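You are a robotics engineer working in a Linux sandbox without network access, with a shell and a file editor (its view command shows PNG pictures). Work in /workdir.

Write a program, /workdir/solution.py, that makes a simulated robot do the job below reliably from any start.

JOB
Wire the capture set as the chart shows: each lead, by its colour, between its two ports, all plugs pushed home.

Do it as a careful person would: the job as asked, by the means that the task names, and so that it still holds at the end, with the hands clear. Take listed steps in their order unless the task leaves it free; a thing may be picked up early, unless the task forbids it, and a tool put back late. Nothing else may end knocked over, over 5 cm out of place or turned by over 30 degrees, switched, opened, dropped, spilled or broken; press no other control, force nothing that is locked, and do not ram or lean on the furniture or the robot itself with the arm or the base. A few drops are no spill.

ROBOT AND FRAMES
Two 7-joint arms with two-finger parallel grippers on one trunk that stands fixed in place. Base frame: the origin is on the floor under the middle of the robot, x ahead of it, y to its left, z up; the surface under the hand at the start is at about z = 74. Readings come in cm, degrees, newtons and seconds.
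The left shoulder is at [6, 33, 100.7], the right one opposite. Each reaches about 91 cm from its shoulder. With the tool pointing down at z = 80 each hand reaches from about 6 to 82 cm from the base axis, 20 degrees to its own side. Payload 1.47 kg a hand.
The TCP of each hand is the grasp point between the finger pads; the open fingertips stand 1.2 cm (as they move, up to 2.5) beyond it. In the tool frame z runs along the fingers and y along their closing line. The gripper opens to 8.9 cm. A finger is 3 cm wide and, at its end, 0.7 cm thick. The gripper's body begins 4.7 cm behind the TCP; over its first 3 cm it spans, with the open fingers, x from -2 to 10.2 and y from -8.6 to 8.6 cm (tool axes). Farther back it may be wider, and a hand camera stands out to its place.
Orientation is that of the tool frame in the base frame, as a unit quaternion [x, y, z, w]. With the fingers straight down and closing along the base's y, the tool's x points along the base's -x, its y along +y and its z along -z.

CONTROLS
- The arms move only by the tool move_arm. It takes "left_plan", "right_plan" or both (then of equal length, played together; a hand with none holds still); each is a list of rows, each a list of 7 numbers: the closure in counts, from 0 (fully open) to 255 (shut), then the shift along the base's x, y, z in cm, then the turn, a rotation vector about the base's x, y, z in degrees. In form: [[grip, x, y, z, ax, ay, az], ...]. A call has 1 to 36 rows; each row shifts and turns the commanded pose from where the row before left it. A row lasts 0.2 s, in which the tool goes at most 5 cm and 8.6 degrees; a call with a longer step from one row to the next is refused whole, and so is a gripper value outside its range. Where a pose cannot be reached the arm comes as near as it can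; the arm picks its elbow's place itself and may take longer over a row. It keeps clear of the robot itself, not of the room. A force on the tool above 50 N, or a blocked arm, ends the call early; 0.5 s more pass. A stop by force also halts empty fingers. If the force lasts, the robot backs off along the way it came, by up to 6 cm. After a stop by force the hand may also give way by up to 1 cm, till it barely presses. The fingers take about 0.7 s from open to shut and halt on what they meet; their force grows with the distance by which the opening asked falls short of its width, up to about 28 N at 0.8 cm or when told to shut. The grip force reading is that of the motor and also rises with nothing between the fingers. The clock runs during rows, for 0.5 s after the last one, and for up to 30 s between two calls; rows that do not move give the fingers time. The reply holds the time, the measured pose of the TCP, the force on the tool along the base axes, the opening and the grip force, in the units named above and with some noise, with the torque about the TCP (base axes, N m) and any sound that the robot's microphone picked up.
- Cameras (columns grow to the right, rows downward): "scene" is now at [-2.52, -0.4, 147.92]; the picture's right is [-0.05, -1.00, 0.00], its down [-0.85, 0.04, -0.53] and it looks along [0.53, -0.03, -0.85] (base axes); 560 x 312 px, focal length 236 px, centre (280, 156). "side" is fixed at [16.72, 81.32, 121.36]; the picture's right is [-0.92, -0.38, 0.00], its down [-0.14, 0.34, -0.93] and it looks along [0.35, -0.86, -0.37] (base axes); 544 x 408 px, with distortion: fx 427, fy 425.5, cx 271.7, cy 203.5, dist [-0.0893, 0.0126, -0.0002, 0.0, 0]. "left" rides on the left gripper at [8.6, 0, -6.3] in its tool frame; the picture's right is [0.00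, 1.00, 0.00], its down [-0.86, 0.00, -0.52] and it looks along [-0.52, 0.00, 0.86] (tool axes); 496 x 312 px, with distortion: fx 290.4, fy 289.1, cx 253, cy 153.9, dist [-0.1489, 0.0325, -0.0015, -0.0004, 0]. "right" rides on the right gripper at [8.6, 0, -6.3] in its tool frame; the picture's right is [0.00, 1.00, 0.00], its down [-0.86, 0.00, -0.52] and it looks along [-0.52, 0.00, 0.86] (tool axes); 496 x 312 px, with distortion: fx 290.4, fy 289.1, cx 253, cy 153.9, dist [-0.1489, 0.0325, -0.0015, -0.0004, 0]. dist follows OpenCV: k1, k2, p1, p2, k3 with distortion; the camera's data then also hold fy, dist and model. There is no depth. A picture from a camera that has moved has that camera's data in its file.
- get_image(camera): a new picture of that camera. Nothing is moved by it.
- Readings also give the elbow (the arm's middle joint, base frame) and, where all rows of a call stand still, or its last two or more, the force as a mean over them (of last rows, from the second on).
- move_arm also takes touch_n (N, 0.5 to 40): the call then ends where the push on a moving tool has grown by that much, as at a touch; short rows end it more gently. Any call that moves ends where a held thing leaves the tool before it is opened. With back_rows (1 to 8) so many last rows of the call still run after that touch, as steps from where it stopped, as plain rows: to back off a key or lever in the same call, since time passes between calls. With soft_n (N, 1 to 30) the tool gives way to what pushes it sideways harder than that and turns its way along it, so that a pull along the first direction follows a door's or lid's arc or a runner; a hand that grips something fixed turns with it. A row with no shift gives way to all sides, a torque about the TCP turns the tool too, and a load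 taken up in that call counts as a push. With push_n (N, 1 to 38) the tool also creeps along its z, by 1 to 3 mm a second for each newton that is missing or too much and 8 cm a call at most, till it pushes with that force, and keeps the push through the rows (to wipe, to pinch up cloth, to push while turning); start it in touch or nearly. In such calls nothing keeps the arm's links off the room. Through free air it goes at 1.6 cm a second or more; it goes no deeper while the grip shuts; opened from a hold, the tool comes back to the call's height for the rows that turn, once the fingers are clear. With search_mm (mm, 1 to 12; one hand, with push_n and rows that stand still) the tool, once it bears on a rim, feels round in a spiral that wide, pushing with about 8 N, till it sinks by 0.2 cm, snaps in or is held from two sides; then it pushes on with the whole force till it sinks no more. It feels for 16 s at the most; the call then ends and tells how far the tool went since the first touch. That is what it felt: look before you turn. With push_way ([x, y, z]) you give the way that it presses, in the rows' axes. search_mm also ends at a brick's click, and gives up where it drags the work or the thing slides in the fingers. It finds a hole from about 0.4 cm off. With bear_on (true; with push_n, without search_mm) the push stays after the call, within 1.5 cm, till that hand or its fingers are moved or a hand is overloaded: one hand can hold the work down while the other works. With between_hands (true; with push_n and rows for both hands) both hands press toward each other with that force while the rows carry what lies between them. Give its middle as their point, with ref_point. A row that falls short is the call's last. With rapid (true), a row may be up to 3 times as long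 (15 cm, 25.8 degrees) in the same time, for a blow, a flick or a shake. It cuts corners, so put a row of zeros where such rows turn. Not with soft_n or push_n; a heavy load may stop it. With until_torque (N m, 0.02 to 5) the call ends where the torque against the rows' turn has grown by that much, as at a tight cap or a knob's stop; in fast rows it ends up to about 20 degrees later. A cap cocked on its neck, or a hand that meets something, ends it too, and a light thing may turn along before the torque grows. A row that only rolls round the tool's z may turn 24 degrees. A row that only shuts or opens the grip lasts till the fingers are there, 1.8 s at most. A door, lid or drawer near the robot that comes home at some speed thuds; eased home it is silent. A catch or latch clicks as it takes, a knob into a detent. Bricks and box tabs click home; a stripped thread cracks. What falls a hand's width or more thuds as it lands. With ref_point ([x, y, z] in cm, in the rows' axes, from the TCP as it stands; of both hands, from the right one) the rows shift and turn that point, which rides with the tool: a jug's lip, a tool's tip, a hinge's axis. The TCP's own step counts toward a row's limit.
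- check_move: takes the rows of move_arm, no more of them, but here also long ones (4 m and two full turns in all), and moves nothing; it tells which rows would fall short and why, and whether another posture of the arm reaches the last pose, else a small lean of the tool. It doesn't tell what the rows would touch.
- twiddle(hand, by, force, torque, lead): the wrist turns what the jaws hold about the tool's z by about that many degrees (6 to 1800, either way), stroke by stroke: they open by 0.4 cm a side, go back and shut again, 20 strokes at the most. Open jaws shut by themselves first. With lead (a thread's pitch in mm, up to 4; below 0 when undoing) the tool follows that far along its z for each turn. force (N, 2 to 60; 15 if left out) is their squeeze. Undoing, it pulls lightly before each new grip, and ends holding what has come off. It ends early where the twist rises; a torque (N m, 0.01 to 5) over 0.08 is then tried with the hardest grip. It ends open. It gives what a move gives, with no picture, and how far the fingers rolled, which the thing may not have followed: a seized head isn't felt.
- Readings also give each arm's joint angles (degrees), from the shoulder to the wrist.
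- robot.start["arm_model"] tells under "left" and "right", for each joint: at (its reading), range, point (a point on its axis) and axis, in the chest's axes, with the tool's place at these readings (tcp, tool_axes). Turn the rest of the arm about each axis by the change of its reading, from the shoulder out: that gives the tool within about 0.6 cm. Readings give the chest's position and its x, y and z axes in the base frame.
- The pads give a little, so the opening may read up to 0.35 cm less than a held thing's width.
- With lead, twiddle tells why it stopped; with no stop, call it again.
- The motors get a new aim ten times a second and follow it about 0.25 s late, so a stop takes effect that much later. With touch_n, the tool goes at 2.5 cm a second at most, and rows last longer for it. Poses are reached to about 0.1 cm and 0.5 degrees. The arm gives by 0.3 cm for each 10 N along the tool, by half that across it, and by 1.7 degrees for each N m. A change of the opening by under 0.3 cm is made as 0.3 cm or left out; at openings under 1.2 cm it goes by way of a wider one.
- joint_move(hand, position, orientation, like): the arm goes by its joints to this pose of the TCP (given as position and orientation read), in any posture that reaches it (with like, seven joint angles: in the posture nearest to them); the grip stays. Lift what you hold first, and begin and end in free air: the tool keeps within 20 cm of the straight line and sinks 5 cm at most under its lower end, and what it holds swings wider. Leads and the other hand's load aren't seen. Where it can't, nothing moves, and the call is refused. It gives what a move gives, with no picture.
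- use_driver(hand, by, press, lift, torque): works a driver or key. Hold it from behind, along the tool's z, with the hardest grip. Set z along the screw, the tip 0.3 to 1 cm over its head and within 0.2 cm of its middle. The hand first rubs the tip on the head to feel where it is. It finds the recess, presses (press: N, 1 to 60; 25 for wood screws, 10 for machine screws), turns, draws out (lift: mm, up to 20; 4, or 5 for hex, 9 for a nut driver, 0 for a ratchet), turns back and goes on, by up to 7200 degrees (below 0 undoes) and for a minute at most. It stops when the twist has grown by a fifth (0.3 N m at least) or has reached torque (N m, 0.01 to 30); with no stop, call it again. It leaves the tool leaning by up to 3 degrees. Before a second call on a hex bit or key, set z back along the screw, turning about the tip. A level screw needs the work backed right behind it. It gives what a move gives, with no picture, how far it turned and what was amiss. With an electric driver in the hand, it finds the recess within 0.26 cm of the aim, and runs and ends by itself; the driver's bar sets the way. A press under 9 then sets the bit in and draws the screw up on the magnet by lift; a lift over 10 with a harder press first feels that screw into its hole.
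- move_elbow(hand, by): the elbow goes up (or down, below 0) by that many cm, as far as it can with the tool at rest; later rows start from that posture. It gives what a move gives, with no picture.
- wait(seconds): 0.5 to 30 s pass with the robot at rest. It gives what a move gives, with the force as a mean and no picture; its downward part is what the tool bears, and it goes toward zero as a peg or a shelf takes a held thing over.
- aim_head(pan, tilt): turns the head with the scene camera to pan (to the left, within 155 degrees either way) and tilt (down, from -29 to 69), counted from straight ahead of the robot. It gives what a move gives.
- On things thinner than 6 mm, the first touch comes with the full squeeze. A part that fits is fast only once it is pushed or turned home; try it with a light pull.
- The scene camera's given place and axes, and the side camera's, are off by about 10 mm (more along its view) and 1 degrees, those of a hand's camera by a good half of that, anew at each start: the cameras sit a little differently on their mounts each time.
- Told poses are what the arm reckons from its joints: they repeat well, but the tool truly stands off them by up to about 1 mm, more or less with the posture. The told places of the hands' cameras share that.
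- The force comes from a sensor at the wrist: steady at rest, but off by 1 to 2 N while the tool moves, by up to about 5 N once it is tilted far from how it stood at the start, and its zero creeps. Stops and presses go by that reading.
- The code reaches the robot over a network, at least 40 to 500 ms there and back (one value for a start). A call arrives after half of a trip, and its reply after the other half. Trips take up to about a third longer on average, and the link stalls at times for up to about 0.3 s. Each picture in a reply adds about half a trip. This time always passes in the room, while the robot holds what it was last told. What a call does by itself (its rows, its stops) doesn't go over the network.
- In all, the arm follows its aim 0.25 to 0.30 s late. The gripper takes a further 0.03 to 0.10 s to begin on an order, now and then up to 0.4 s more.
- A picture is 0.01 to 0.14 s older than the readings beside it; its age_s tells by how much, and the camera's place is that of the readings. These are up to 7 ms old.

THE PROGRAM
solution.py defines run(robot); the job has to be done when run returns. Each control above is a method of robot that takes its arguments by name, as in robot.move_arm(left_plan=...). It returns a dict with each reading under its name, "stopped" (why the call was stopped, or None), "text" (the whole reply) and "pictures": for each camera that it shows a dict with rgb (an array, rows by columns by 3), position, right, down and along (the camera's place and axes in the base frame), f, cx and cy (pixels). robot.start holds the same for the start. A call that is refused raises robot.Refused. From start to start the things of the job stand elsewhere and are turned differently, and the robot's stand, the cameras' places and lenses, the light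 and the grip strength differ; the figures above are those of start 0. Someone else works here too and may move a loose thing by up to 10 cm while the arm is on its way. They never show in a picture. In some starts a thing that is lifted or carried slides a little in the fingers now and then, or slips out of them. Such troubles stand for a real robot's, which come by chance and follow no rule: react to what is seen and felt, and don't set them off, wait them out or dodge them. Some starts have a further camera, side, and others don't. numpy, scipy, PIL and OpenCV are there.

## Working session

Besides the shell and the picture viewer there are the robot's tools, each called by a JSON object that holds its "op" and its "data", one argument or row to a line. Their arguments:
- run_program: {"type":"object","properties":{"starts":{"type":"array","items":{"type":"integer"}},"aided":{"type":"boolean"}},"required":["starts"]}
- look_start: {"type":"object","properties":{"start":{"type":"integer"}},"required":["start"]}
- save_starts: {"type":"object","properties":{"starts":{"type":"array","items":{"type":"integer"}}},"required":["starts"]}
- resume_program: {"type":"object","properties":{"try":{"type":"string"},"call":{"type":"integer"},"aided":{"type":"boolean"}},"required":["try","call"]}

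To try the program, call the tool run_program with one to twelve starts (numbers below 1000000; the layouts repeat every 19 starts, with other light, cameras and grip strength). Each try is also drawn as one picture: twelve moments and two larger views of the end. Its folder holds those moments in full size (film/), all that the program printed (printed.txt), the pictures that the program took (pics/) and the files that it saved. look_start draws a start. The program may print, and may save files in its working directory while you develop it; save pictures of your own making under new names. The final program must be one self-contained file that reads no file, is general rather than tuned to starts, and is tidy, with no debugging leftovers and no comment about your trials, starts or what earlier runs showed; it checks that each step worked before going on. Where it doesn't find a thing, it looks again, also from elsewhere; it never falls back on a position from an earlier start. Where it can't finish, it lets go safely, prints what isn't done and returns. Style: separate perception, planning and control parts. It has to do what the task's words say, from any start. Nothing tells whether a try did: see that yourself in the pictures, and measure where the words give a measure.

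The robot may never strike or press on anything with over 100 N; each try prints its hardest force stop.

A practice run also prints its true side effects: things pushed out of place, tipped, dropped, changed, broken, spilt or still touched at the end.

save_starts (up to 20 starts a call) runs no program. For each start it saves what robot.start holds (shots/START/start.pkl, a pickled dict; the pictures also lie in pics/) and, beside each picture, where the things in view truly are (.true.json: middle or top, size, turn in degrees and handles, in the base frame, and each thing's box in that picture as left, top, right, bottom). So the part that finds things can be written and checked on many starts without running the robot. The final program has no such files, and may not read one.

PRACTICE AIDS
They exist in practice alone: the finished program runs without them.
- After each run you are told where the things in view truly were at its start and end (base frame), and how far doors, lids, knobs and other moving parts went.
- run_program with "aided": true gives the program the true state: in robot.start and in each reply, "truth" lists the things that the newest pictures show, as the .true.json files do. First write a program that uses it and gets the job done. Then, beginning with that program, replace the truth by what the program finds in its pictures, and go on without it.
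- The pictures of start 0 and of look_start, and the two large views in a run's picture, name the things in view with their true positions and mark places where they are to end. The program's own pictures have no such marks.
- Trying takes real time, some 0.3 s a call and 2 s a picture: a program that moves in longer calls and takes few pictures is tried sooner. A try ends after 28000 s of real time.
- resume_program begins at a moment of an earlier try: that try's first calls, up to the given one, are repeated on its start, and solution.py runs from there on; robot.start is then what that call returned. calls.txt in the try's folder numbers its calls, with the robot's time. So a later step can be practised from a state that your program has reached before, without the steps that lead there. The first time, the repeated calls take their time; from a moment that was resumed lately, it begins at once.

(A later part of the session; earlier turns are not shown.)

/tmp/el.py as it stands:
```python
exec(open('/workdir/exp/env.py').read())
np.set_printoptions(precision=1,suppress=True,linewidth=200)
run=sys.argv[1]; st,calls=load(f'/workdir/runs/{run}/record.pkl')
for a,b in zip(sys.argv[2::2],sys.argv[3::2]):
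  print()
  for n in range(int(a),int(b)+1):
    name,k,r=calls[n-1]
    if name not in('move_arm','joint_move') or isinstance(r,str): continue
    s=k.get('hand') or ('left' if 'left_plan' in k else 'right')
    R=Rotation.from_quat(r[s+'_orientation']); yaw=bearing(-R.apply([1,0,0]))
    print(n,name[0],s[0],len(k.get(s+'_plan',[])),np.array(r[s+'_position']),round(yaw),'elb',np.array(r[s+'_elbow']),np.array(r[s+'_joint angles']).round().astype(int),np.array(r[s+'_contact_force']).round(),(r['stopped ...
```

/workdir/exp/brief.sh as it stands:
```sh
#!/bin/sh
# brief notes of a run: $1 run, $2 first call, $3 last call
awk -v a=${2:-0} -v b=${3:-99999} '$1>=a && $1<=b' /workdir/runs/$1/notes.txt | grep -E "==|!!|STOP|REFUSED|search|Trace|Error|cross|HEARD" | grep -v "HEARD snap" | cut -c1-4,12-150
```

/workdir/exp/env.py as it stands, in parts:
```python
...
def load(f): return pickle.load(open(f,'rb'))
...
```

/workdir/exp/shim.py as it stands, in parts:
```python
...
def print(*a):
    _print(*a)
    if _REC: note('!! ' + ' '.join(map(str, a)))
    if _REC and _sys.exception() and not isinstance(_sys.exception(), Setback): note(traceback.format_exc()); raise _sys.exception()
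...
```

{"op": "run_program", "data": {
  "starts": [2034,2036,2041,2042,2043,2044,2045,2047,2048,2049,2050,2051]
}}

```text
start 2034: the program ran to its end; ended at 843 s after 490 calls; force stops 0; side effects: none; picture: runs/039_start2034/film.png
truly, at the start (base frame, cm): orange lead middle [34.4, -4.0, 74.3]; orange plug middle [44.0, 2.4, 74.5], turned -69.0 degrees; orange plug middle [45.7, -2.1, 74.5], turned -69.0 degrees; blue lead middle [34.0, -16.3, 74.3]; blue plug middle [43.0, -9.0, 74.6], turned -63.0 degrees; blue plug middle [45.2, -13.3, 74.6], turned -63.0 degrees; yellow lead middle [35.5, 29.7, 74.3]; yellow plug middle [46.8, 27.3, 74.6], turned -114.0 degrees; yellow plug middle [44.8, 22.9, 74.6], turned -114.0 degrees; green lead middle [35.5, 7.8, 74.3]; green plug middle [46.0, 13.0, 74.6], turned -75.0 degrees; green plug middle [47.2, 8.4, 74.6], turned -75.0 degrees; lens brush middle [37.0, 34.0, 78.4], turned -90.0 degrees; small spray bottle middle [44.0, 34.5, 79.3], turned -90.0 degrees; red scrap tray middle [45.0, -24.5, 75.0], turned -90.0 degrees; worn stick module middle [56.0, -25.0, 76.0], turned -90.0 degrees
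truly, at the end (base frame, cm): orange lead middle [43.0, 22.9, 75.7]; orange plug middle [53.9, 28.4, 77.2], turned -90.0 degrees; orange plug middle [53.9, 17.5, 77.2], turned -90.0 degrees; blue lead middle [42.9, 18.5, 75.7]; blue plug middle [53.9, 23.6, 77.2], turned -90.0 degrees; blue plug middle [53.9, 13.3, 77.2], turned -90.0 degrees; yellow lead middle [43.1, 2.4, 75.6]; yellow plug middle [53.9, 9.1, 77.2], turned -90.0 degrees; yellow plug middle [53.9, -4.3, 77.2], turned -90.0 degrees; green lead middle [43.8, -4.7, 75.8]; green plug middle [54.2, 4.9, 77.2], turned -90.0 degrees; green plug middle [54.2, -14.5, 77.2], turned -90.0 degrees
Done: all plugs were seen home in their ports.
end 843.2 490

start 2036: the program ran to its end; ended at 845 s after 483 calls; force stops 0; side effects: none; picture: runs/039_start2036/film.png
truly, at the start (base frame, cm): orange lead middle [33.2, -6.6, 74.3]; orange plug middle [42.2, 0.6, 74.5], turned -63.0 degrees; orange plug middle [44.3, -3.7, 74.5], turned -63.0 degrees; blue lead middle [34.9, -17.7, 74.3]; blue plug middle [46.2, -15.0, 74.6], turned -89.0 degrees; blue plug middle [46.3, -19.8, 74.6], turned -89.0 degrees; yellow lead middle [32.0, 24.1, 74.3]; yellow plug middle [43.1, 20.7, 74.6], turned -119.0 degrees; yellow plug middle [40.7, 16.5, 74.6], turned -119.0 degrees; green lead middle [28.3, 8.2, 74.3]; green plug middle [40.0, 9.4, 74.6], turned -96.0 degrees; green plug middle [39.5, 4.6, 74.6], turned -96.0 degrees; worn stick module middle [51.0, -30.0, 76.0], turned -90.0 degrees; red scrap tray middle [40.0, -29.5, 75.0], turned -90.0 degrees; pink parts holder middle [51.0, -30.0, 74.5], turned -90.0 degrees; lens brush middle [32.0, 29.0, 78.4], turned -90.0 degrees
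truly, at the end (base frame, cm): orange lead middle [38.0, 18.0, 75.7]; orange plug middle [48.9, 23.4, 77.2], turned -90.0 degrees; orange plug middle [48.9, 12.5, 77.2], turned -90.0 degrees; blue lead middle [37.9, 13.6, 75.8]; blue plug middle [48.9, 18.6, 77.2], turned -90.0 degrees; blue plug middle [48.9, 8.3, 77.2], turned -90.0 degrees; yellow lead middle [38.1, -2.6, 75.6]; yellow plug middle [48.9, 4.1, 77.2], turned -89.0 degrees; yellow plug middle [48.9, -9.3, 77.2], turned -90.0 degrees; green lead middle [38.8, -9.8, 75.8]; green plug middle [49.2, -0.1, 77.2], turned -90.0 degrees; green plug middle [49.2, -19.5, 77.2], turned -90.0 degrees
Done: all plugs were seen home in their ports.
end 844.7 483

start 2041: the program ran to its end; ended at 1226 s after 576 calls; force stops 0; side effects: none; picture: runs/039_start2041/film.png
truly, at the start (base frame, cm): orange lead middle [35.4, -1.8, 74.4]; orange plug middle [46.1, -6.1, 74.5], turned -124.0 degrees; orange plug middle [43.4, -10.1, 74.5], turned -125.0 degrees; blue lead middle [26.1, -12.9, 74.3]; blue plug middle [37.5, -14.8, 74.6], turned -111.0 degrees; blue plug middle [35.7, -19.2, 74.6], turned -111.0 degrees; yellow lead middle [32.2, 13.0, 74.5]; yellow plug middle [43.2, 17.3, 74.6], turned -79.0 degrees; yellow plug middle [43.5, 12.5, 74.6], turned -79.0 degrees; green lead middle [28.7, 6.3, 74.4]; green plug middle [40.2, 5.3, 74.6], turned -109.0 degrees; green plug middle [39.4, 0.5, 74.6], turned -103.0 degrees; small spray bottle middle [39.0, 24.5, 79.3], turned -90.0 degrees; lens brush middle [32.0, 24.0, 78.4], turned -90.0 degrees; red scrap tray middle [40.0, -34.5, 75.0], turned -90.0 degrees; worn stick module middle [51.0, -35.0, 76.0], turned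 -90.0 degrees
truly, at the end (base frame, cm): orange lead middle [38.0, 13.1, 75.7]; orange plug middle [48.9, 18.4, 77.2], turned -90.0 degrees; orange plug middle [48.9, 7.5, 77.2], turned -90.0 degrees; blue lead middle [37.9, 8.5, 75.8]; blue plug middle [48.9, 13.6, 77.2], turned -90.0 degrees; blue plug middle [48.9, 3.3, 77.2], turned -89.0 degrees; yellow lead middle [38.1, -7.6, 75.6]; yellow plug middle [48.9, -0.9, 77.2], turned -90.0 degrees; yellow plug middle [48.9, -14.3, 77.2], turned -90.0 degrees; green lead middle [38.8, -14.9, 75.9]; green plug middle [49.2, -5.1, 77.2], turned -89.0 degrees; green plug middle [49.2, -24.5, 77.2], turned -89.0 degrees
Done: all plugs were seen home in their ports.
end 1225.9 576

start 2042: the program ran to its end; ended at 867 s after 489 calls; force stops 0; side effects: none; picture: runs/039_start2042/film.png
truly, at the start (base frame, cm): orange lead middle [41.1, 7.9, 74.3]; orange plug middle [52.4, 5.2, 74.5], turned -112.0 degrees; orange plug middle [50.2, 1.0, 74.5], turned -118.0 degrees; blue lead middle [38.4, -1.8, 74.3]; blue plug middle [49.5, -5.0, 74.6], turned -118.0 degrees; blue plug middle [47.3, -9.2, 74.6], turned -118.0 degrees; yellow lead middle [38.7, 24.8, 74.3]; yellow plug middle [49.8, 28.2, 74.6], turned -85.0 degrees; yellow plug middle [50.2, 23.4, 74.6], turned -85.0 degrees; green lead middle [36.7, 14.9, 74.4]; green plug middle [48.1, 18.8, 74.6], turned -81.0 degrees; green plug middle [48.2, 14.1, 74.6], turned -82.0 degrees; lens brush middle [37.0, 34.0, 78.4], turned -90.0 degrees; small spray bottle middle [44.0, 34.5, 79.3], turned -90.0 degrees; red scrap tray middle [45.0, -24.5, 75.0], turned -90.0 degrees; worn stick module middle [56.0, -25.0, 76.0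], turned -90.0 degrees
truly, at the end (base frame, cm): orange lead middle [43.0, 23.0, 75.7]; orange plug middle [53.9, 28.4, 77.2], turned -90.0 degrees; orange plug middle [53.9, 17.5, 77.2], turned -90.0 degrees; blue lead middle [42.9, 18.6, 75.8]; blue plug middle [53.9, 23.6, 77.2], turned -90.0 degrees; blue plug middle [53.9, 13.3, 77.2], turned -90.0 degrees; yellow lead middle [43.1, 2.4, 75.6]; yellow plug middle [53.9, 9.1, 77.2], turned -90.0 degrees; yellow plug middle [53.9, -4.3, 77.2], turned -90.0 degrees; green lead middle [43.9, -4.8, 75.6]; green plug middle [54.2, 4.9, 77.2], turned -90.0 degrees; green plug middle [54.2, -14.5, 77.2], turned -90.0 degrees
Setback: the left hand did not get where it was sent: stopped in row 21 (left hand): the held thing left the tool; the commanded pose is now the measured one.
Done: all plugs were seen home in their ports.
end 866.6 489

start 2043: the program ran to its end; ended at 832 s after 485 calls; force stops 0; side effects: none; picture: runs/039_start2043/film.png
truly, at the start (base frame, cm): orange lead middle [24.1, -1.2, 74.3]; orange plug middle [35.1, 2.2, 74.5], turned -85.0 degrees; orange plug middle [35.5, -2.6, 74.5], turned -85.0 degrees; blue lead middle [27.3, -24.3, 74.3]; blue plug middle [36.8, -17.8, 74.6], turned -67.0 degrees; blue plug middle [38.6, -22.2, 74.6], turned -67.0 degrees; yellow lead middle [32.9, 19.9, 74.3]; yellow plug middle [44.6, 18.5, 74.6], turned -114.0 degrees; yellow plug middle [42.6, 14.1, 74.6], turned -114.0 degrees; green lead middle [36.0, -0.4, 74.5]; green plug middle [47.7, -0.8, 74.6], turned -106.0 degrees; green plug middle [46.4, -5.5, 74.6], turned -106.0 degrees; small spray bottle middle [39.0, 24.5, 79.3], turned -90.0 degrees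; lens brush middle [32.0, 24.0, 78.4], turned -90.0 degrees; red scrap tray middle [40.0, -34.5, 75.0], turned -90.0 degrees; worn stick module middle [51.0, -35.0, 76.0], turned -90.0 degrees
truly, at the end (base frame, cm): orange lead middle [38.0, 13.0, 75.8]; orange plug middle [48.9, 18.4, 77.2], turned -90.0 degrees; orange plug middle [48.9, 7.5, 77.2], turned -90.0 degrees; blue lead middle [37.9, 8.4, 75.6]; blue plug middle [48.9, 13.6, 77.2], turned -90.0 degrees; blue plug middle [48.9, 3.3, 77.2], turned -90.0 degrees; yellow lead middle [38.2, -8.2, 75.7]; yellow plug middle [48.9, -0.9, 77.2], turned -89.0 degrees; yellow plug middle [49.0, -14.3, 77.2], turned -90.0 degrees; green lead middle [38.9, -14.9, 75.6]; green plug middle [49.2, -5.1, 77.2], turned -90.0 degrees; green plug middle [49.2, -24.5, 77.2], turned -90.0 degrees
Done: all plugs were seen home in their ports.
end 831.9 485

start 2044: the program ran to its end; ended at 705 s after 445 calls; force stops 1, the hardest at 50 N; side effects: none; picture: runs/039_start2044/film.png
truly, at the start (base frame, cm): orange lead middle [37.5, -7.5, 74.3]; orange plug middle [48.8, -9.6, 74.5], turned -113.0 degrees; orange plug middle [46.9, -14.0, 74.5], turned -113.0 degrees; blue lead middle [43.1, -28.2, 74.3]; blue plug middle [54.6, -27.1, 74.6], turned -96.0 degrees; blue plug middle [54.0, -31.8, 74.6], turned -96.0 degrees; yellow lead middle [34.6, 3.2, 74.3]; yellow plug middle [45.2, 7.8, 74.6], turned -79.0 degrees; yellow plug middle [46.1, 3.1, 74.6], turned -79.0 degrees; green lead middle [51.0, -9.8, 74.7]; green plug middle [55.1, -12.8, 74.6], turned -82.0 degrees; green plug middle [55.8, -17.6, 74.6], turned -82.0 degrees; lens brush middle [42.0, 19.0, 78.4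], turned -90.0 degrees; small spray bottle middle [49.0, 19.5, 79.3], turned -90.0 degrees; red scrap tray middle [50.0, -39.5, 75.0], turned -90.0 degrees; worn stick module middle [61.0, -40.0, 76.0], turned -90.0 degrees
truly, at the end (base frame, cm): orange lead middle [48.0, 8.0, 75.8]; orange plug middle [58.9, 13.4, 77.2], turned -90.0 degrees; orange plug middle [59.0, 2.5, 77.2], turned -90.0 degrees; blue lead middle [47.9, 3.6, 75.6]; blue plug middle [58.9, 8.6, 77.2], turned -90.0 degrees; blue plug middle [58.9, -1.7, 77.2], turned -90.0 degrees; yellow lead middle [48.1, -12.3, 75.6]; yellow plug middle [59.0, -5.9, 77.2], turned -90.0 degrees; yellow plug middle [58.9, -19.3, 77.2], turned -90.0 degrees; green lead middle [54.6, -16.6, 76.2]; green plug middle [59.2, -10.1, 77.2], turned -90.0 degrees; green plug middle [59.2, -29.5, 77.2], turned -90.0 degrees
Setback: no arm gets to that place.
Done: all plugs were seen home in their ports.
end 704.6 445

start 2045: the program ran to its end; ended at 1017 s after 550 calls; force stops 0; side effects: none; picture: runs/039_start2045/film.png
truly, at the start (base frame, cm): orange lead middle [34.1, -1.6, 74.4]; orange plug middle [43.0, 4.1, 74.5], turned -77.0 degrees; orange plug middle [46.2, 0.6, 74.5], turned -74.0 degrees; blue lead middle [33.5, -6.9, 74.4]; blue plug middle [44.7, -10.2, 74.6], turned -122.0 degrees; blue plug middle [42.2, -14.4, 74.6], turned -117.0 degrees; yellow lead middle [33.3, 17.3, 74.3]; yellow plug middle [43.7, 22.7, 74.6], turned -71.0 degrees; yellow plug middle [44.5, 18.5, 74.6], turned -74.0 degrees; green lead middle [32.6, 11.7, 74.4]; green plug middle [44.2, 11.2, 74.6], turned -102.0 degrees; green plug middle [43.7, 8.3, 74.6], turned -97.0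 degrees; small spray bottle middle [39.0, 34.5, 79.3], turned -90.0 degrees; caddy middle [54.5, 47.2, 75.4], turned -90.0 degrees; lens brush middle [32.0, 34.0, 78.4], turned -90.0 degrees; duster middle [31.4, 49.3, 76.1], its own corners [[23.3, 54.2, 74.3], [30.2, 48.6, 74.1], [27.3, 44.5, 76.2], [39.2, 60.3, 74.1]], 28% lying open
truly, at the end (base frame, cm): orange lead middle [38.0, 23.1, 75.8]; orange plug middle [49.0, 28.4, 77.2], turned -90.0 degrees; orange plug middle [48.9, 17.5, 77.2], turned -90.0 degrees; blue lead middle [37.9, 18.7, 75.5]; blue plug middle [48.9, 23.6, 77.2], turned -90.0 degrees; blue plug middle [48.9, 13.3, 77.1], turned -90.0 degrees; yellow lead middle [38.1, 2.5, 75.6]; yellow plug middle [48.9, 9.1, 77.2], turned -89.0 degrees; yellow plug middle [48.9, -4.3, 77.2], turned -91.0 degrees; green lead middle [38.8, -5.0, 75.8]; green plug middle [49.2, 4.9, 77.2], turned -90.0 degrees; green plug middle [49.2, -14.5, 77.2], turned -90.0 degrees
Done: all plugs were seen home in their ports.
end 1016.9 550

start 2047: the program ran to its end; ended at 1042 s after 557 calls; force stops 0; side effects: none; picture: runs/039_start2047/film.png
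truly, at the start (base frame, cm): orange lead middle [31.2, -7.7, 74.4]; orange plug middle [42.7, -3.6, 74.5], turned -84.0 degrees; orange plug middle [41.9, -8.7, 74.6], turned -76.0 degrees; blue lead middle [32.3, -11.0, 74.3]; blue plug middle [43.4, -14.3, 74.6], turned -117.0 degrees; blue plug middle [40.9, -18.7, 74.6], turned -122.0 degrees; yellow lead middle [30.7, 13.2, 74.3]; yellow plug middle [39.3, 20.9, 74.6], turned -60.0 degrees; yellow plug middle [41.7, 16.7, 74.6], turned -60.0 degrees; green lead middle [37.5, 11.7, 75.0]; green plug middle [47.8, 16.0, 74.6], turned -114.0 degrees; green plug middle [45.8, 11.7, 74.6], turned -114.0 degrees; small spray bottle middle [39.0, 29.5, 79.3], turned -90.0 degrees; lens brush middle [32.0, 29.0, 78.4], turned -90.0 degrees; caddy middle [54.5, 42.2, 75.4], turned -90.0 degrees; red scrap tray middle [40.0, -29.5, 75.0], turned -90.0 degrees
truly, at the end (base frame, cm): orange lead middle [38.0, 17.9, 75.6]; orange plug middle [48.9, 23.4, 77.1], turned -90.0 degrees; orange plug middle [48.9, 12.5, 77.2], turned -90.0 degrees; blue lead middle [37.9, 13.5, 75.7]; blue plug middle [48.9, 18.6, 77.2], turned -90.0 degrees; blue plug middle [48.9, 8.3, 77.2], turned -90.0 degrees; yellow lead middle [38.1, -2.4, 75.6]; yellow plug middle [48.9, 4.1, 77.2], turned -90.0 degrees; yellow plug middle [49.0, -9.3, 77.2], turned -90.0 degrees; green lead middle [42.8, -10.5, 75.8]; green plug middle [49.2, -19.5, 77.2], turned -90.0 degrees; green plug middle [49.2, -0.1, 77.2], turned -90.0 degrees
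Done: all plugs were seen home in their ports.
end 1042.3 557

start 2048: the program ran to its end; ended at 785 s after 432 calls; force stops 0; side effects: none; picture: runs/039_start2048/film.png
truly, at the start (base frame, cm): orange lead middle [36.5, -2.6, 74.4]; orange plug middle [46.6, 2.9, 74.5], turned -75.0 degrees; orange plug middle [48.0, -1.8, 74.6], turned -74.0 degrees; blue lead middle [38.4, -7.4, 74.3]; blue plug middle [48.7, -12.6, 74.6], turned -129.0 degrees; blue plug middle [45.7, -16.3, 74.6], turned -129.0 degrees; yellow lead middle [36.3, 15.3, 74.3]; yellow plug middle [45.1, 22.8, 74.6], turned -62.0 degrees; yellow plug middle [47.3, 18.6, 74.6], turned -62.0 degrees; green lead middle [41.2, 5.4, 74.7]; green plug middle [52.5, 7.2, 74.6], turned -88.0 degrees; green plug middle [52.6, 2.4, 74.6], turned -88.0 degrees; lens brush middle [37.0, 34.0, 78.4], turned -90.0 degrees; small spray bottle middle [44.0, 34.5, 79.3], turned -90.0 degrees; red scrap tray middle [45.0, -24.5, 75.0], turned -90.0 degrees; worn stick module middle [56.0, -25.0, 76.0], turned -90.0 degrees
truly, at the end (base frame, cm): orange lead middle [43.0, 23.1, 75.7]; orange plug middle [54.0, 28.4, 77.2], turned -90.0 degrees; orange plug middle [53.9, 17.5, 77.2], turned -90.0 degrees; blue lead middle [42.9, 18.7, 75.8]; blue plug middle [53.9, 23.6, 77.2], turned -90.0 degrees; blue plug middle [53.9, 13.3, 77.2], turned -90.0 degrees; yellow lead middle [43.1, 2.5, 75.6]; yellow plug middle [54.0, 9.1, 77.2], turned -90.0 degrees; yellow plug middle [53.9, -4.3, 77.2], turned -90.0 degrees; green lead middle [44.0, -4.4, 76.1]; green plug middle [54.2, 4.9, 77.2], turned -90.0 degrees; green plug middle [54.2, -14.5, 77.2], turned -90.0 degrees
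Done: all plugs were seen home in their ports.
end 785.1 432

start 2049: the program ran to its end; ended at 1018 s after 591 calls; force stops 0; side effects: none; picture: runs/039_start2049/film.png
truly, at the start (base frame, cm): orange lead middle [41.5, -3.5, 74.3]; orange plug middle [52.5, -0.1, 74.5], turned -85.0 degrees; orange plug middle [52.9, -4.9, 74.5], turned -85.0 degrees; blue lead middle [39.2, -13.8, 74.3]; blue plug middle [49.7, -9.0, 74.6], turned -78.0 degrees; blue plug middle [50.8, -13.7, 74.6], turned -78.0 degrees; yellow lead middle [41.7, 11.2, 74.8]; yellow plug middle [49.7, 19.3, 74.6], turned -58.0 degrees; yellow plug middle [52.3, 15.3, 74.6], turned -58.0 degrees; green lead middle [34.3, 12.9, 74.3]; green plug middle [45.9, 10.6, 74.6], turned -113.0 degrees; green plug middle [44.0, 6.2, 74.6], turned -113.0 degrees; lens brush middle [37.0, 29.0, 78.4], turned -90.0 degrees; red scrap tray middle [45.0, -29.5, 75.0], turned -90.0 degrees; small spray bottle middle [44.0, 29.5, 79.3], turned -90.0 degrees; worn stick module middle [56.0, -30.0, 76.0], turned -90.0 degrees
truly, at the end (base frame, cm): orange lead middle [43.0, 18.1, 75.6]; orange plug middle [53.9, 23.4, 77.2], turned -89.0 degrees; orange plug middle [53.9, 12.5, 77.2], turned -90.0 degrees; blue lead middle [42.9, 13.6, 75.8]; blue plug middle [53.9, 18.6, 77.2], turned -90.0 degrees; blue plug middle [53.9, 8.3, 77.2], turned -90.0 degrees; yellow lead middle [43.2, -2.7, 76.0]; yellow plug middle [53.9, 4.1, 77.2], turned -90.0 degrees; yellow plug middle [53.9, -9.3, 77.2], turned -90.0 degrees; green lead middle [43.8, -9.7, 76.0]; green plug middle [54.2, -0.1, 77.2], turned -90.0 degrees; green plug middle [54.2, -19.5, 77.2], turned -90.0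 degrees
Setback: the plug does not go into its port.
Done: all plugs were seen home in their ports.
end 1018.3 591

start 2050: the program ran to its end; ended at 960 s after 486 calls; force stops 0; side effects: none; picture: runs/039_start2050/film.png
truly, at the start (base frame, cm): orange lead middle [36.4, -3.9, 74.3]; orange plug middle [47.9, -5.2, 74.5], turned -108.0 degrees; orange plug middle [46.4, -9.7, 74.5], turned -108.0 degrees; blue lead middle [35.4, -21.1, 74.3]; blue plug middle [46.1, -16.5, 74.6], turned -79.0 degrees; blue plug middle [47.0, -21.2, 74.6], turned -79.0 degrees; yellow lead middle [40.7, 11.8, 74.3]; yellow plug middle [50.4, 18.1, 74.6], turned -69.0 degrees; yellow plug middle [52.1, 13.6, 74.6], turned -69.0 degrees; green lead middle [46.3, -1.3, 74.3]; green plug middle [57.7, 0.0, 74.6], turned -88.0 degrees; green plug middle [57.8, -4.8, 74.6], turned -88.0 degrees; lens brush middle [42.0, 24.0, 78.4], turned -90.0 degrees; small spray bottle middle [49.0, 24.5, 79.3], turned -90.0 degrees; red scrap tray middle [50.0, -34.5, 75.0], turned -90.0 degrees; duster middle [41.4, 39.3, 76.1], its own corners [[33.3, 44.2, 74.3], [40.1, 38.7, 74.1], [37.3, 34.5, 76.2], [49.2, 50.3, 74.1]], 28% lying open
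truly, at the end (base frame, cm): orange lead middle [48.0, 13.0, 75.6]; orange plug middle [58.9, 18.4, 77.2], turned -90.0 degrees; orange plug middle [58.9, 7.5, 77.2], turned -90.0 degrees; blue lead middle [47.9, 8.7, 75.8]; blue plug middle [58.9, 13.6, 77.2], turned -90.0 degrees; blue plug middle [58.9, 3.3, 77.2], turned -90.0 degrees; yellow lead middle [48.1, -7.5, 75.7]; yellow plug middle [58.9, -0.9, 77.2], turned -90.0 degrees; yellow plug middle [58.9, -14.2, 77.2], turned -90.0 degrees; green lead middle [48.9, -14.4, 75.7]; green plug middle [59.2, -5.1, 77.2], turned -90.0 degrees; green plug middle [59.2, -24.5, 77.2], turned -90.0 degrees
Done: all plugs were seen home in their ports.
end 959.6 486

start 2051: the program ran to its end; ended at 896 s after 515 calls; force stops 0; side effects: none; picture: runs/039_start2051/film.png
truly, at the start (base frame, cm): orange lead middle [45.1, 8.8, 74.8]; orange plug middle [55.8, 5.0, 74.5], turned -122.0 degrees; orange plug middle [53.3, 0.9, 74.5], turned -122.0 degrees; blue lead middle [34.8, -4.4, 74.3]; blue plug middle [46.4, -4.8, 74.6], turned -104.0 degrees; blue plug middle [45.2, -9.5, 74.6], turned -104.0 degrees; yellow lead middle [40.2, 16.0, 74.4]; yellow plug middle [48.9, 23.7, 74.6], turned -62.0 degrees; yellow plug middle [51.2, 19.5, 74.6], turned -62.0 degrees; green lead middle [39.2, 12.2, 74.4]; green plug middle [50.7, 13.4, 74.6], turned -95.0 degrees; green plug middle [50.8, 10.0, 74.6], turned -90.0 degrees; lens brush middle [42.0, 34.0, 78.4], turned -90.0 degrees; small spray bottle middle [49.0, 34.5, 79.3], turned -90.0 degrees; red scrap tray middle [50.0, -24.5, 75.0], turned -90.0 degrees; duster middle [41.4, 49.3, 76.1], its own corners [[33.3,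 54.2, 74.3], [40.2, 48.6, 74.1], [37.3, 44.5, 76.2], [49.2, 60.3, 74.1]], 28% lying open
truly, at the end (base frame, cm): orange lead middle [47.9, 23.0, 76.2]; orange plug middle [58.9, 28.4, 77.2], turned -90.0 degrees; orange plug middle [58.9, 17.5, 77.2], turned -90.0 degrees; blue lead middle [48.0, 18.5, 75.6]; blue plug middle [58.9, 23.6, 77.2], turned -90.0 degrees; blue plug middle [58.9, 13.3, 77.2], turned -90.0 degrees; yellow lead middle [50.8, 3.7, 76.2]; yellow plug middle [58.9, 9.1, 77.2], turned -90.0 degrees; yellow plug middle [58.9, -4.3, 77.2], turned -90.0 degrees; green lead middle [49.0, -4.1, 75.7]; green plug middle [59.2, 4.9, 77.2], turned -90.0 degrees; green plug middle [59.2, -14.5, 77.2], turned -90.0 degrees
Done: all plugs were seen home in their ports.
end 896.3 515
```

```bash
cd /workdir; for s in 2044 2049 2042 2041; do echo "--- $s"; sh exp/brief.sh 039_start$s; done; for s in 2034 2036 2043 2045 2047 2048 2050 2051; do echo $s $(grep -E "== (MOVE|PLUG|UNPLUG)" runs/039_start$s/notes.txt | awk '{print ($4=="MOVE")?$5:substr($5,1,1)}') $(grep -c search runs/039_start$s/notes.txt); done
```

```text
--- 2044
  55 cross ('green', 'orange') {('green', 'orange')}
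  55 == MOVE y@36,-37,-90
  77 == MOVE b@32,4,0
  97 == PLUG green [ 55.1 -17.8] 6 -> -29.5
 129 == PLUG green [ 55.2 -15.4] 102 -> -10.2
 169 == PLUG blue [49.3  7.6] -12 -> 8.5
 200 == PLUG blue [50.2 -1.6] -30 -> -1.8
 231 == PLUG orange [47.9 -9.6] -24 -> 13.4
 262 == PLUG orange [ 46.7 -11.4] -72 -> 2.5
 294 == MOVE y@32,-15,0
 315 == PLUG yellow [ 48.6 -12. ] -12 -> -5.9
 346 == PLUG yellow [ 49.8 -20.4] -42 -> -19.3
 370 == INSPECT
 405 STOP stopped (right hand): the force on the tool passed its limit at 50 N (the readings are from after the stop); the commanded pose is no
 405 !! Setback: no arm gets to that place.
 407 == INSPECT
 445 !! Done: all plugs were seen home in their ports.
--- 2049
  62 cross ('green', 'yellow') {('yellow', 'green')}
  62 == MOVE b@32,-26,-90
  86 == MOVE o@27,-17,0
 106 == MOVE y@27,-3,0
 127 == PLUG yellow [43.9 -8.4] -12 -> -9.2
 158 == PLUG yellow [44.  2.] 42 -> 4.2
 189 == MOVE g@27,-7,0
 213 cross ('green', 'orange') set()
 213 == MOVE o@27,15,0
 234 == PLUG green [44.2 -4.4] -12 -> -0.0
 289 == PLUG green [ 44.7 -13.3] -42 -> -19.4
 321 == PLUG orange [43.9 18.4] -6 -> 23.5
 352 == PLUG orange [44.8 10. ] -36 -> 12.6
 374 search [52.1  12.59 79.18] [-7.82  0.18 -0.04] [0.17, -0.03, 0.19] ): it sank and bears again, or is held from two sides; the com
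 392 search [52.23 12.55 79.32] [-7.54 -0.09 -0.54] [0.08, 0.0, 0.06] 
 406 search [52.   12.62 79.05] [-8.18 -0.23 -0.46] [0.1, 0.01, 0.16] ): it sank and bears again, or is held from two sides; the com
 438 !! Setback: the plug does not go into its port.
 446 == PLUG orange [44.6 10. ] -42 -> 12.6
 478 == MOVE b@27,15,0
 498 == PLUG blue [43.1 16.4] -24 -> 18.7
 530 == PLUG blue [45.2 10.4] -24 -> 8.4
 556 == INSPECT
 591 !! Done: all plugs were seen home in their ports.
--- 2042
  61 cross ('green', 'orange') {('green', 'orange')}
  61 == MOVE b@32,-18,-90
  84 == MOVE g@27,-9,0
 104 == MOVE g@27,-7,0
 124 == MOVE o@27,13,0
 145 == PLUG green [ 44.1 -12.2] -6 -> -14.6
 177 == PLUG green [45. -2.] 36 -> 4.8
 209 == MOVE y@27,-11,0
 222 STOP stopped in row 21 (left hand): the held thing left the tool; the commanded pose is now the measured one
 222 !! Setback: the left hand did not get where it was sent: stopped in row 21 (left hand): the held thing left the tool; the commanded pose i
 230 == PLUG orange [44.9 18. ] 0 -> 28.3
 261 == PLUG orange [45.2  9.6] -48 -> 17.4
 292 == MOVE b@27,19,0
 313 == PLUG blue [43.8 24.1] -12 -> 23.5
 344 == PLUG blue [45.9 14.3] -24 -> 13.2
 375 == MOVE y@27,1,0
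 398 == PLUG yellow [43.8 -2.6] 12 -> -4.4
 429 == PLUG yellow [44.7  6.5] 30 -> 9.0
 454 == INSPECT
 489 !! Done: all plugs were seen home in their ports.
--- 2041
  55 cross ('green', 'orange') {('orange', 'green')}
  59 cross ('green', 'yellow') {('yellow', 'green')}
  59 == MOVE b@27,-49,90
  83 == MOVE y@22,-17,0
 115 == MOVE o@22,15,0
 136 == MOVE g@22,-3,0
 156 == MOVE o@22,11,0
 179 == MOVE g@22,-5,0
 203 cross ('green', 'yellow') set()
 203 == PLUG orange [39.8 15.4] -6 -> 18.4
 236 == PLUG orange [39.1  6. ] -36 -> 7.5
 268 == MOVE b@22,9,0
 290 == MOVE g@27,-49,90
 311 == MOVE b@22,-1,0
 332 == PLUG blue [38.9  4.4] -6 -> 13.6
 365 == PLUG blue [39.8 -4.6] -48 -> 3.3
 397 == PLUG yellow [ 39.2 -12.2] 6 -> -0.9
 428 == PLUG yellow [ 40. -20.] -54 -> -14.3
 459 == MOVE g@22,-13,0
 480 == PLUG green [37.5 -7.8] -12 -> -5.1
 513 == PLUG green [ 39.5 -16.5] -36 -> -24.5
 539 == INSPECT
 576 !! Done: all plugs were seen home in their ports.
2034 g@31,-47,90 o@27,14,0 y~16,4 y@27,0,0 o o b@27,18,0 y y b@27,8,0 b b g@27,-2,0 g g 0
2036 g@27,-48,90 o@22,8,0 y@22,-8,0 o o b@22,4,0 y@22,-10,0 b@22,14,0 y y b b g@22,-8,0 g g 0
2043 y@27,-52,90 b~-30,0 b@22,12,0 g@22,-18,0 b b g g o o y@22,-4,0 y@22,-8,0 y y 2
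2045 g@30,-22,-90 b~30,0 y@27,-48,90 b@22,19,0 b b o o y@22,-1,0 y y g@22,-3,0 g@22,-13,0 g@22,-3,0 g g 0
2047 o~-30,0 o@30,-22,-90 y@22,1,0 y y b@27,-52,90 g g o@22,15,0 o o b@22,3,0 b b 0
2048 y@32,-15,-90 o@27,17,0 o o b@27,19,0 g g y@27,3,0 b b y y 0
2050 y@36,-27,-90 o@32,10,0 o o b@32,10,0 g g y@32,-22,0 b@37,-31,-90 y@32,10,0 y y b@32,10,0 b b 0
2051 o~30,0 y~-30,0 y@37,-17,-90 b@32,26,0 g@32,-8,0 b@32,20,0 b b g@32,-6,0 o o g g y y 0
```

```bash
cd /workdir; python3 /tmp/el.py 039_start2044 394 410; awk '$1>=366 && $1<=446' runs/039_start2044/notes.txt | cut -c1-330 | grep -v "  step"; awk '$1>=352 && $1<=478' runs/039_start2049/notes.txt | cut -c1-150
```

```text
394 m r 2 [56.8 -6.  92.7] 0 elb [ 18.3 -25.4 126.7] [  34   19   -6  100    0   56 -152] [ 0. -0. -0.] 
395 j r 0 [ 56.7 -10.1  92.8] 0 elb [ 17.5 -27.6 127.6] [  26   15   -1  106   -2   55 -154] [-0. -0. -0.] 
396 m r 3 [ 56.8 -10.2  87.4] 0 elb [ 19.1 -26.8 126.7] [  25   19    0  110   -3   47 -153] [ 0. -1.  0.] 
398 m r 2 [ 56.8 -10.2  87.4] 0 elb [ 19.1 -26.8 126.7] [  25   19    0  110   -3   47 -153] [ 0. -0.  0.] 
399 m r 2 [ 56.7 -10.2  92.8] 0 elb [ 17.5 -27.7 127.6] [  25   15    0  106   -3   55 -153] [ 0. -1. -1.] 
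400 j r 0 [ 56.7 -19.3  92.9] 0 elb [ 15.7 -31.  128.8] [   6    9   10  114   -4   52 -162] [-0. -0.  0.] 
401 m r 3 [ 56.8 -19.3  87.4] 0 elb [ 17.9 -30.8 127.9] [   6   14   10  117   -5   45 -161] [ 0. -0. -0.] 
403 m r 2 [ 56.8 -19.3  87.4] 0 elb [ 17.9 -30.8 127.9] [   6   14   10  117   -5   45 -161] [ 0. -0.  0.] 
404 m r 2 [ 56.7 -19.3  92.8] 0 elb [ 15.8 -31.1 128.8] [   6    9   10  113   -3   53 -162] [ 0. -0. -0.] 
405 j r 0 [ 59.  -25.   88.3] 110 elb [ 17.4 -23.5 126.5] [ 56  23 -52 114  26  50  61] [ 3.  2. -1.] stopped (right hand): the force on the t
406 m r 1 [ 59.  -25.   88.3] 109 elb [ 17.4 -23.4 126.5] [ 56  23 -53 113  26  50  61] [ 2.  3. -1.] 
407 m r 3 [ 58.9 -25.2  92.9] 109 elb [ 16.  -25.  127.6] [ 59  18 -56 110  20  56  65] [ 0. -0. -0.] 
408 m r 2 [ 58.9 -25.1  92.9] 109 elb [ 16.  -24.9 127.5] [ 59  18 -55 110  20  56  65] [-0. -0. -0.] 
409 j r 0 [56.8 13.3 92.8] 0 elb [ 27.9 -19.9 116. ] [  23   51   40   57  -35   78 -123] [-0. -0. -0.] 
410 m r 3 [56.7 13.3 87.5] 0 elb [ 28.7 -20.3 115.1] [  22   53   39   63  -36   71 -121] [ 0. -1. -0.] 
 366  608.2 HEARD snap
 367  609.4    eased [-1. -0. -1.]
 367  609.4 felt [-0.01 -0.01 -0.09] [ 0.    0.   -0.04]
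 370  612.7 seat 0.11 0.01 -0.55 0.01
 370  612.7 == INSPECT
 375  618.4 seat 0.02 -0.01 0.45 0.01
 380  623.3 seat -0.06 -0.05 -0.02 0.00
 385  628.3 seat -0.02 -0.03 0.18 0.03
 390  632.8 seat -0.03 -0.04 -0.25 0.00
 392  634.1 seat 0.01 -0.04 0.10 0.03
 397  640.1 seat 0.01 -0.05 0.39 0.03
 402  644.8 seat 0.13 0.02 -0.61 0.01
 405  652.0 STOP stopped (right hand): the force on the tool passed its limit at 50 N (the readings are from after the stop); the commanded pose is now the measured one
 405  652.0 !! Setback: no arm gets to that place.
 407  654.1 == INSPECT
 411  660.9 seat 0.04 -0.02 0.58 0.01
 416  665.7 seat 0.01 -0.03 0.05 0.00
 421  670.1 seat -0.02 -0.02 0.19 0.03
 426  676.0 seat 0.03 -0.04 -0.20 0.00
 428  677.4 seat 0.02 0.02 0.18 0.03
 433  681.9 seat -0.05 -0.05 0.29 0.01
 438  686.5 seat 0.13 -0.00 -0.43 0.02
 443  697.1 seat -0.05 -0.00 0.08 0.01
 445  704.6 !! Done: all plugs were seen home in their ports.
 352  615.0 survey o:[[45, 10, -36], [55, 25, 6]] b:[[35, -43, -102], [28, -45, -96]]
 352  615.0 == PLUG orange [44.8 10. ] -36 -> 12.6
 359  625.0 stereo -13 0.00
 359  625.0 fit right [44.84  9.8  74.46] -38.44 0.01 [ 0.04 -0.2   0.  ]
 362  632.1 gap 1.72 0.00
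 367  641.0 tilt 0.50 [52.72 12.55 79.31]
 369  643.5    step [-1.   12.58 79.36] [0. 0. 0.] False
 370  644.7    step [-0.91 12.67 79.28] [-4.  0.  0.] False
 371  646.0    step [-0.88 12.69 79.2 ] [-9. -3.  1.] False
 372  647.2    step [-0.86 12.68 79.22] [-14.  -4.   3.] False
 373  648.5    eased [-1.  0. -0.]
 374  661.9 search [52.1  12.59 79.18] [-7.82  0.18 -0.04] [0.17, -0.03, 0.19] ): it sank and bears again, or is held from two sides; the com
 375  663.2    step [-0.59 12.63 79.2 ] [-8. -5.  3.] False
 376  664.4    step [-0.57 12.6  79.22] [-10.  -1.   2.] False
 377  665.7    step [-0.53 12.59 79.24] [-15.  -2.   2.] False
 378  666.9    step [-0.51 12.59 79.26] [-19.  -2.   2.] False
 379  668.2    step [-0.5  12.59 79.28] [-24.  -4.   4.] False
 380  669.4    eased [-3. -0. -0.]
 382  672.3 tilt -3 [52.86 12.55 79.45]
 384  674.8    step [-1.   12.48 79.4 ] [ 0. -0. -0.] False
 385  676.0    step [-0.8  12.53 79.26] [-3. -0. -1.] False
 386  677.3    step [-0.7  12.55 79.27] [-7. -2.  1.] False
 387  678.5    step [-0.68 12.55 79.29] [-11.  -2.   2.] False
 388  679.8    step [-0.66 12.56 79.31] [-16.  -4.   3.] False
 389  681.0    step [-0.66 12.56 79.33] [-19.  -2.   1.] False
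 390  682.3    step [-0.65 12.55 79.34] [-21.  -1.   1.] False
 391  683.5    eased [-1.  1. -2.]
 392  700.9 search [52.23 12.55 79.32] [-7.54 -0.09 -0.54] [0.08, 0.0, 0.06] 
 393  702.1    step [-0.61 12.56 79.34] [-14.  -1.  -1.] False
 394  703.4    step [-0.59 12.56 79.36] [-22.  -4.   2.] False
 395  704.6    eased [-10.   1.  -4.]
 397  707.3 tilt 4 [52.58 12.55 79.17]
 399  709.8    step [-0.99 12.52 79.1 ] [ 0.  0. -0.] False
 400  711.0    step [-0.77 12.52 79.04] [-2. -0. -1.] False
 401  712.3    step [-0.66 12.61 78.9 ] [-7. -1.  0.] False
 402  713.5    step [-0.65 12.61 78.91] [-13.  -3.   2.] False
 403  714.8    step [-0.63 12.6  78.93] [-16.  -3.   2.] False
 404  716.0    step [-0.63 12.58 78.96] [-20.  -2.   2.] False
 405  717.2    eased [-3.  0. -1.]
 406  730.6 search [52.   12.62 79.05] [-8.18 -0.23 -0.46] [0.1, 0.01, 0.16] ): it sank and bears again, or is held from two sides; the com
 407  731.9    step [-0.57 12.63 79.06] [-8. -3.  2.] False
 408  733.1    step [-0.55 12.62 79.07] [-12.  -4.   3.] False
 409  734.3    step [-0.54 12.59 79.12] [-16.  -3.   2.] False
 410  735.8    step [-0.53 12.59 79.14] [-19.  -3.   1.] False
 411  737.0    step [-0.51 12.57 79.15] [-22.  -1.   1.] False
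 412  738.3    eased [-3.  0. -1.]
 414  741.5 tilt -6.50 [53.   12.55 79.57]
 416  744.0    step [-0.92 12.56 79.52] [-0. -0. -0.] False
 417  745.3    step [-0.78 12.6  79.49] [-3. -1.  1.] False
 418  746.5    step [-0.68 12.57 79.54] [-7. -2.  1.] False
 419  747.8    step [-0.64 12.55 79.56] [-12.  -3.   3.] False
 420  749.0    step [-0.58 12.55 79.55] [-15.  -2.   2.] False
 421  750.3    step [-0.47 12.54 79.57] [-17.  -1.   1.] False
 422  751.5    step [-0.35 12.56 79.59] [-21.  -3.   2.] False
 423  752.8    eased [-2.  1. -1.]
 425  755.6 tilt 7.50 [52.46 12.55 79.02]
 427  758.1    step [-0.99 12.57 79.05] [-0.  0. -0.] False
 428  759.4    step [-0.74 12.55 78.99] [-2.  0. -1.] False
 429  760.6    step [-0.69 12.61 78.86] [-8. -2.  0.] False
 430  761.8    step [-0.68 12.62 78.87] [-12.  -4.   2.] False
 431  763.1    step [-0.66 12.6  78.9 ] [-16.  -2.   2.] False
 432  764.3    step [-0.61 12.56 78.92] [-19.  -2.   1.] False
 433  765.6    step [-0.59 12.56 78.93] [-22.  -3.   2.] False
 434  766.8    eased [-4. -0. -1.]
 438  774.9 !! Setback: the plug does not go into its port.
 446  786.5 survey o:[[55, 25, 6], [45, 10, -42]] b:[[35, -43, -102], [28, -45, -96]]
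 446  786.5 == PLUG orange [44.6 10. ] -42 -> 12.6
 452  796.4 stereo -13 0.00
 452  796.4 fit right [44.8   9.69 74.46] -43.01 0.00 [ 0.2  -0.31  0.  ]
 455  803.6 gap 1.68 0.01
 460  812.4 tilt 0.50 [52.72 12.55 79.32]
 462  814.9    step [-1.02 12.46 79.25] [-0.  0.  0.] False
 463  816.2    step [-0.83 12.62 79.39] [-3. -1.  2.] False
 464  817.4    step [-0.74 12.61 79.38] [-7. -2.  3.] False
 465  818.6    step [-0.67 12.59 79.42] [-11.  -3.   3.] False
 466  819.9    step [-0.5  12.57 79.44] [-12.  -1.   1.] False
 467  821.1    step [-0.41 12.55 79.44] [-15.  -1.   2.] False
 468  822.4 HEARD snap
 468  822.4    step [-0.02 12.52 79.44] [-13.   0.  -1.] True
 469  823.6    eased [-1.  1. -1.]
 469  823.6 felt [-0.06 -0.01  0.07] [0. 0. 0.]
 472  827.1 seat 0.01 0.02 0.45 0.06
 478  836.5 survey b:[[35, -43, -102], [28, -45, -96]]
 478  836.5 1.91 2 b@27,15,0 B
 478  836.5 == MOVE b@27,15,0
```

```bash
cd /workdir; python3 - <<'E'
import json,glob
seen={}
for s in (0,1,9,15,1007):
  for f in glob.glob(f'shots/{s}/pics/*.true.json')+glob.glob(f'shots/{s}/*.true.json'):
    d=json.load(open(f))
    for t in (d if isinstance(d,list) else d.get('things',d)):
        if isinstance(t,dict): seen.setdefault(t['name'],{k:v for k,v in t.items() if k not in('box','name','handles')})
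for k,v in seen.items(): print(k,str(v)[:170])
E
ls start0/pics
```

```text
orange lead {'centre': [36.4, 4.2, 74.3], 'corners': [[29.2, 3.7, 74.2], [44.1, -0.1, 74.5], [45.2, 4.6, 74.5], [29.7, 6.9, 74.2]], 'top_z': 74.6}
orange plug {'centre': [47.9, 4.0, 74.5], 'size': [1.7, 1.1, 3.9], 'yaw': -103.0, 'tilt': 90, 'foot_top_z': [74.0, 75.1]}
blue lead {'centre': [32.0, -12.0, 74.3], 'corners': [[24.9, -11.0, 74.2], [25.4, -14.5, 74.2], [40.7, -13.8, 74.6], [40.3, -9.0, 74.6]], 'top_z': 74.6}
blue plug {'centre': [43.1, -8.8, 74.6], 'size': [2.1, 1.2, 3.9], 'yaw': -86.0, 'tilt': 90, 'foot_top_z': [74.0, 75.2]}
yellow lead {'centre': [33.7, 20.9, 74.3], 'corners': [[26.6, 22.0, 74.2], [26.8, 18.8, 74.2], [42.2, 18.5, 74.6], [42.3, 23.3, 74.6]], 'top_z': 74.6}
yellow plug {'centre': [45.0, 23.3, 74.6], 'size': [2.1, 1.2, 3.9], 'yaw': -90.0, 'tilt': 90, 'foot_top_z': [74.0, 75.2]}
green lead {'centre': [43.9, 14.5, 74.5], 'corners': [[38.6, 10.2, 74.2], [41.8, 8.2, 74.2], [49.1, 22.6, 74.6], [48.1, 22.7, 74.6]], 'top_z': 75.1}
green plug {'centre': [52.0, 22.0, 74.6], 'size': [1.2, 1.2, 4.4], 'yaw': -103.0, 'tilt': 90, 'foot_top_z': [74.0, 75.2]}
lens brush {'centre': [37.0, 34.0, 78.4], 'size': [2.3, 2.3, 8.8], 'yaw': -90.0, 'tilt': 0, 'foot_top_z': [74.0, 82.8]}
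small spray bottle {'centre': [44.0, 34.5, 79.3], 'size': [3.2, 3.2, 10.6], 'yaw': -90.0, 'tilt': 0, 'foot_top_z': [74.0, 84.6]}
red scrap tray {'centre': [45.0, -24.5, 75.0], 'size': [8.5, 7.5, 2.0], 'yaw': -90.0, 'tilt': 0, 'foot_top_z': [74.0, 76.0]}
worn stick module {'centre': [56.0, -25.0, 76.0], 'size': [2.0, 2.0, 2.8], 'yaw': -90.0, 'tilt': 0, 'foot_top_z': [74.6, 77.4]}
duster {'centre': [36.4, 49.3, 76.1], 'corners': [[28.3, 54.2, 74.3], [34.8, 39.4, 75.0], [48.2, 51.2, 75.4], [44.2, 60.3, 74.1]], 'top_z': 79.6, 'own_corners': [[28.3, 54.2, 74
caddy {'centre': [59.5, 47.2, 75.4], 'size': [24.6, 19.0, 2.8], 'yaw': -90.0, 'tilt': 0, 'foot_top_z': [74.0, 76.8]}
000_left.json
000_left.png
000_right.json
000_right.png
000_scene.json
000_scene.png
000_side.json
000_side.png
```

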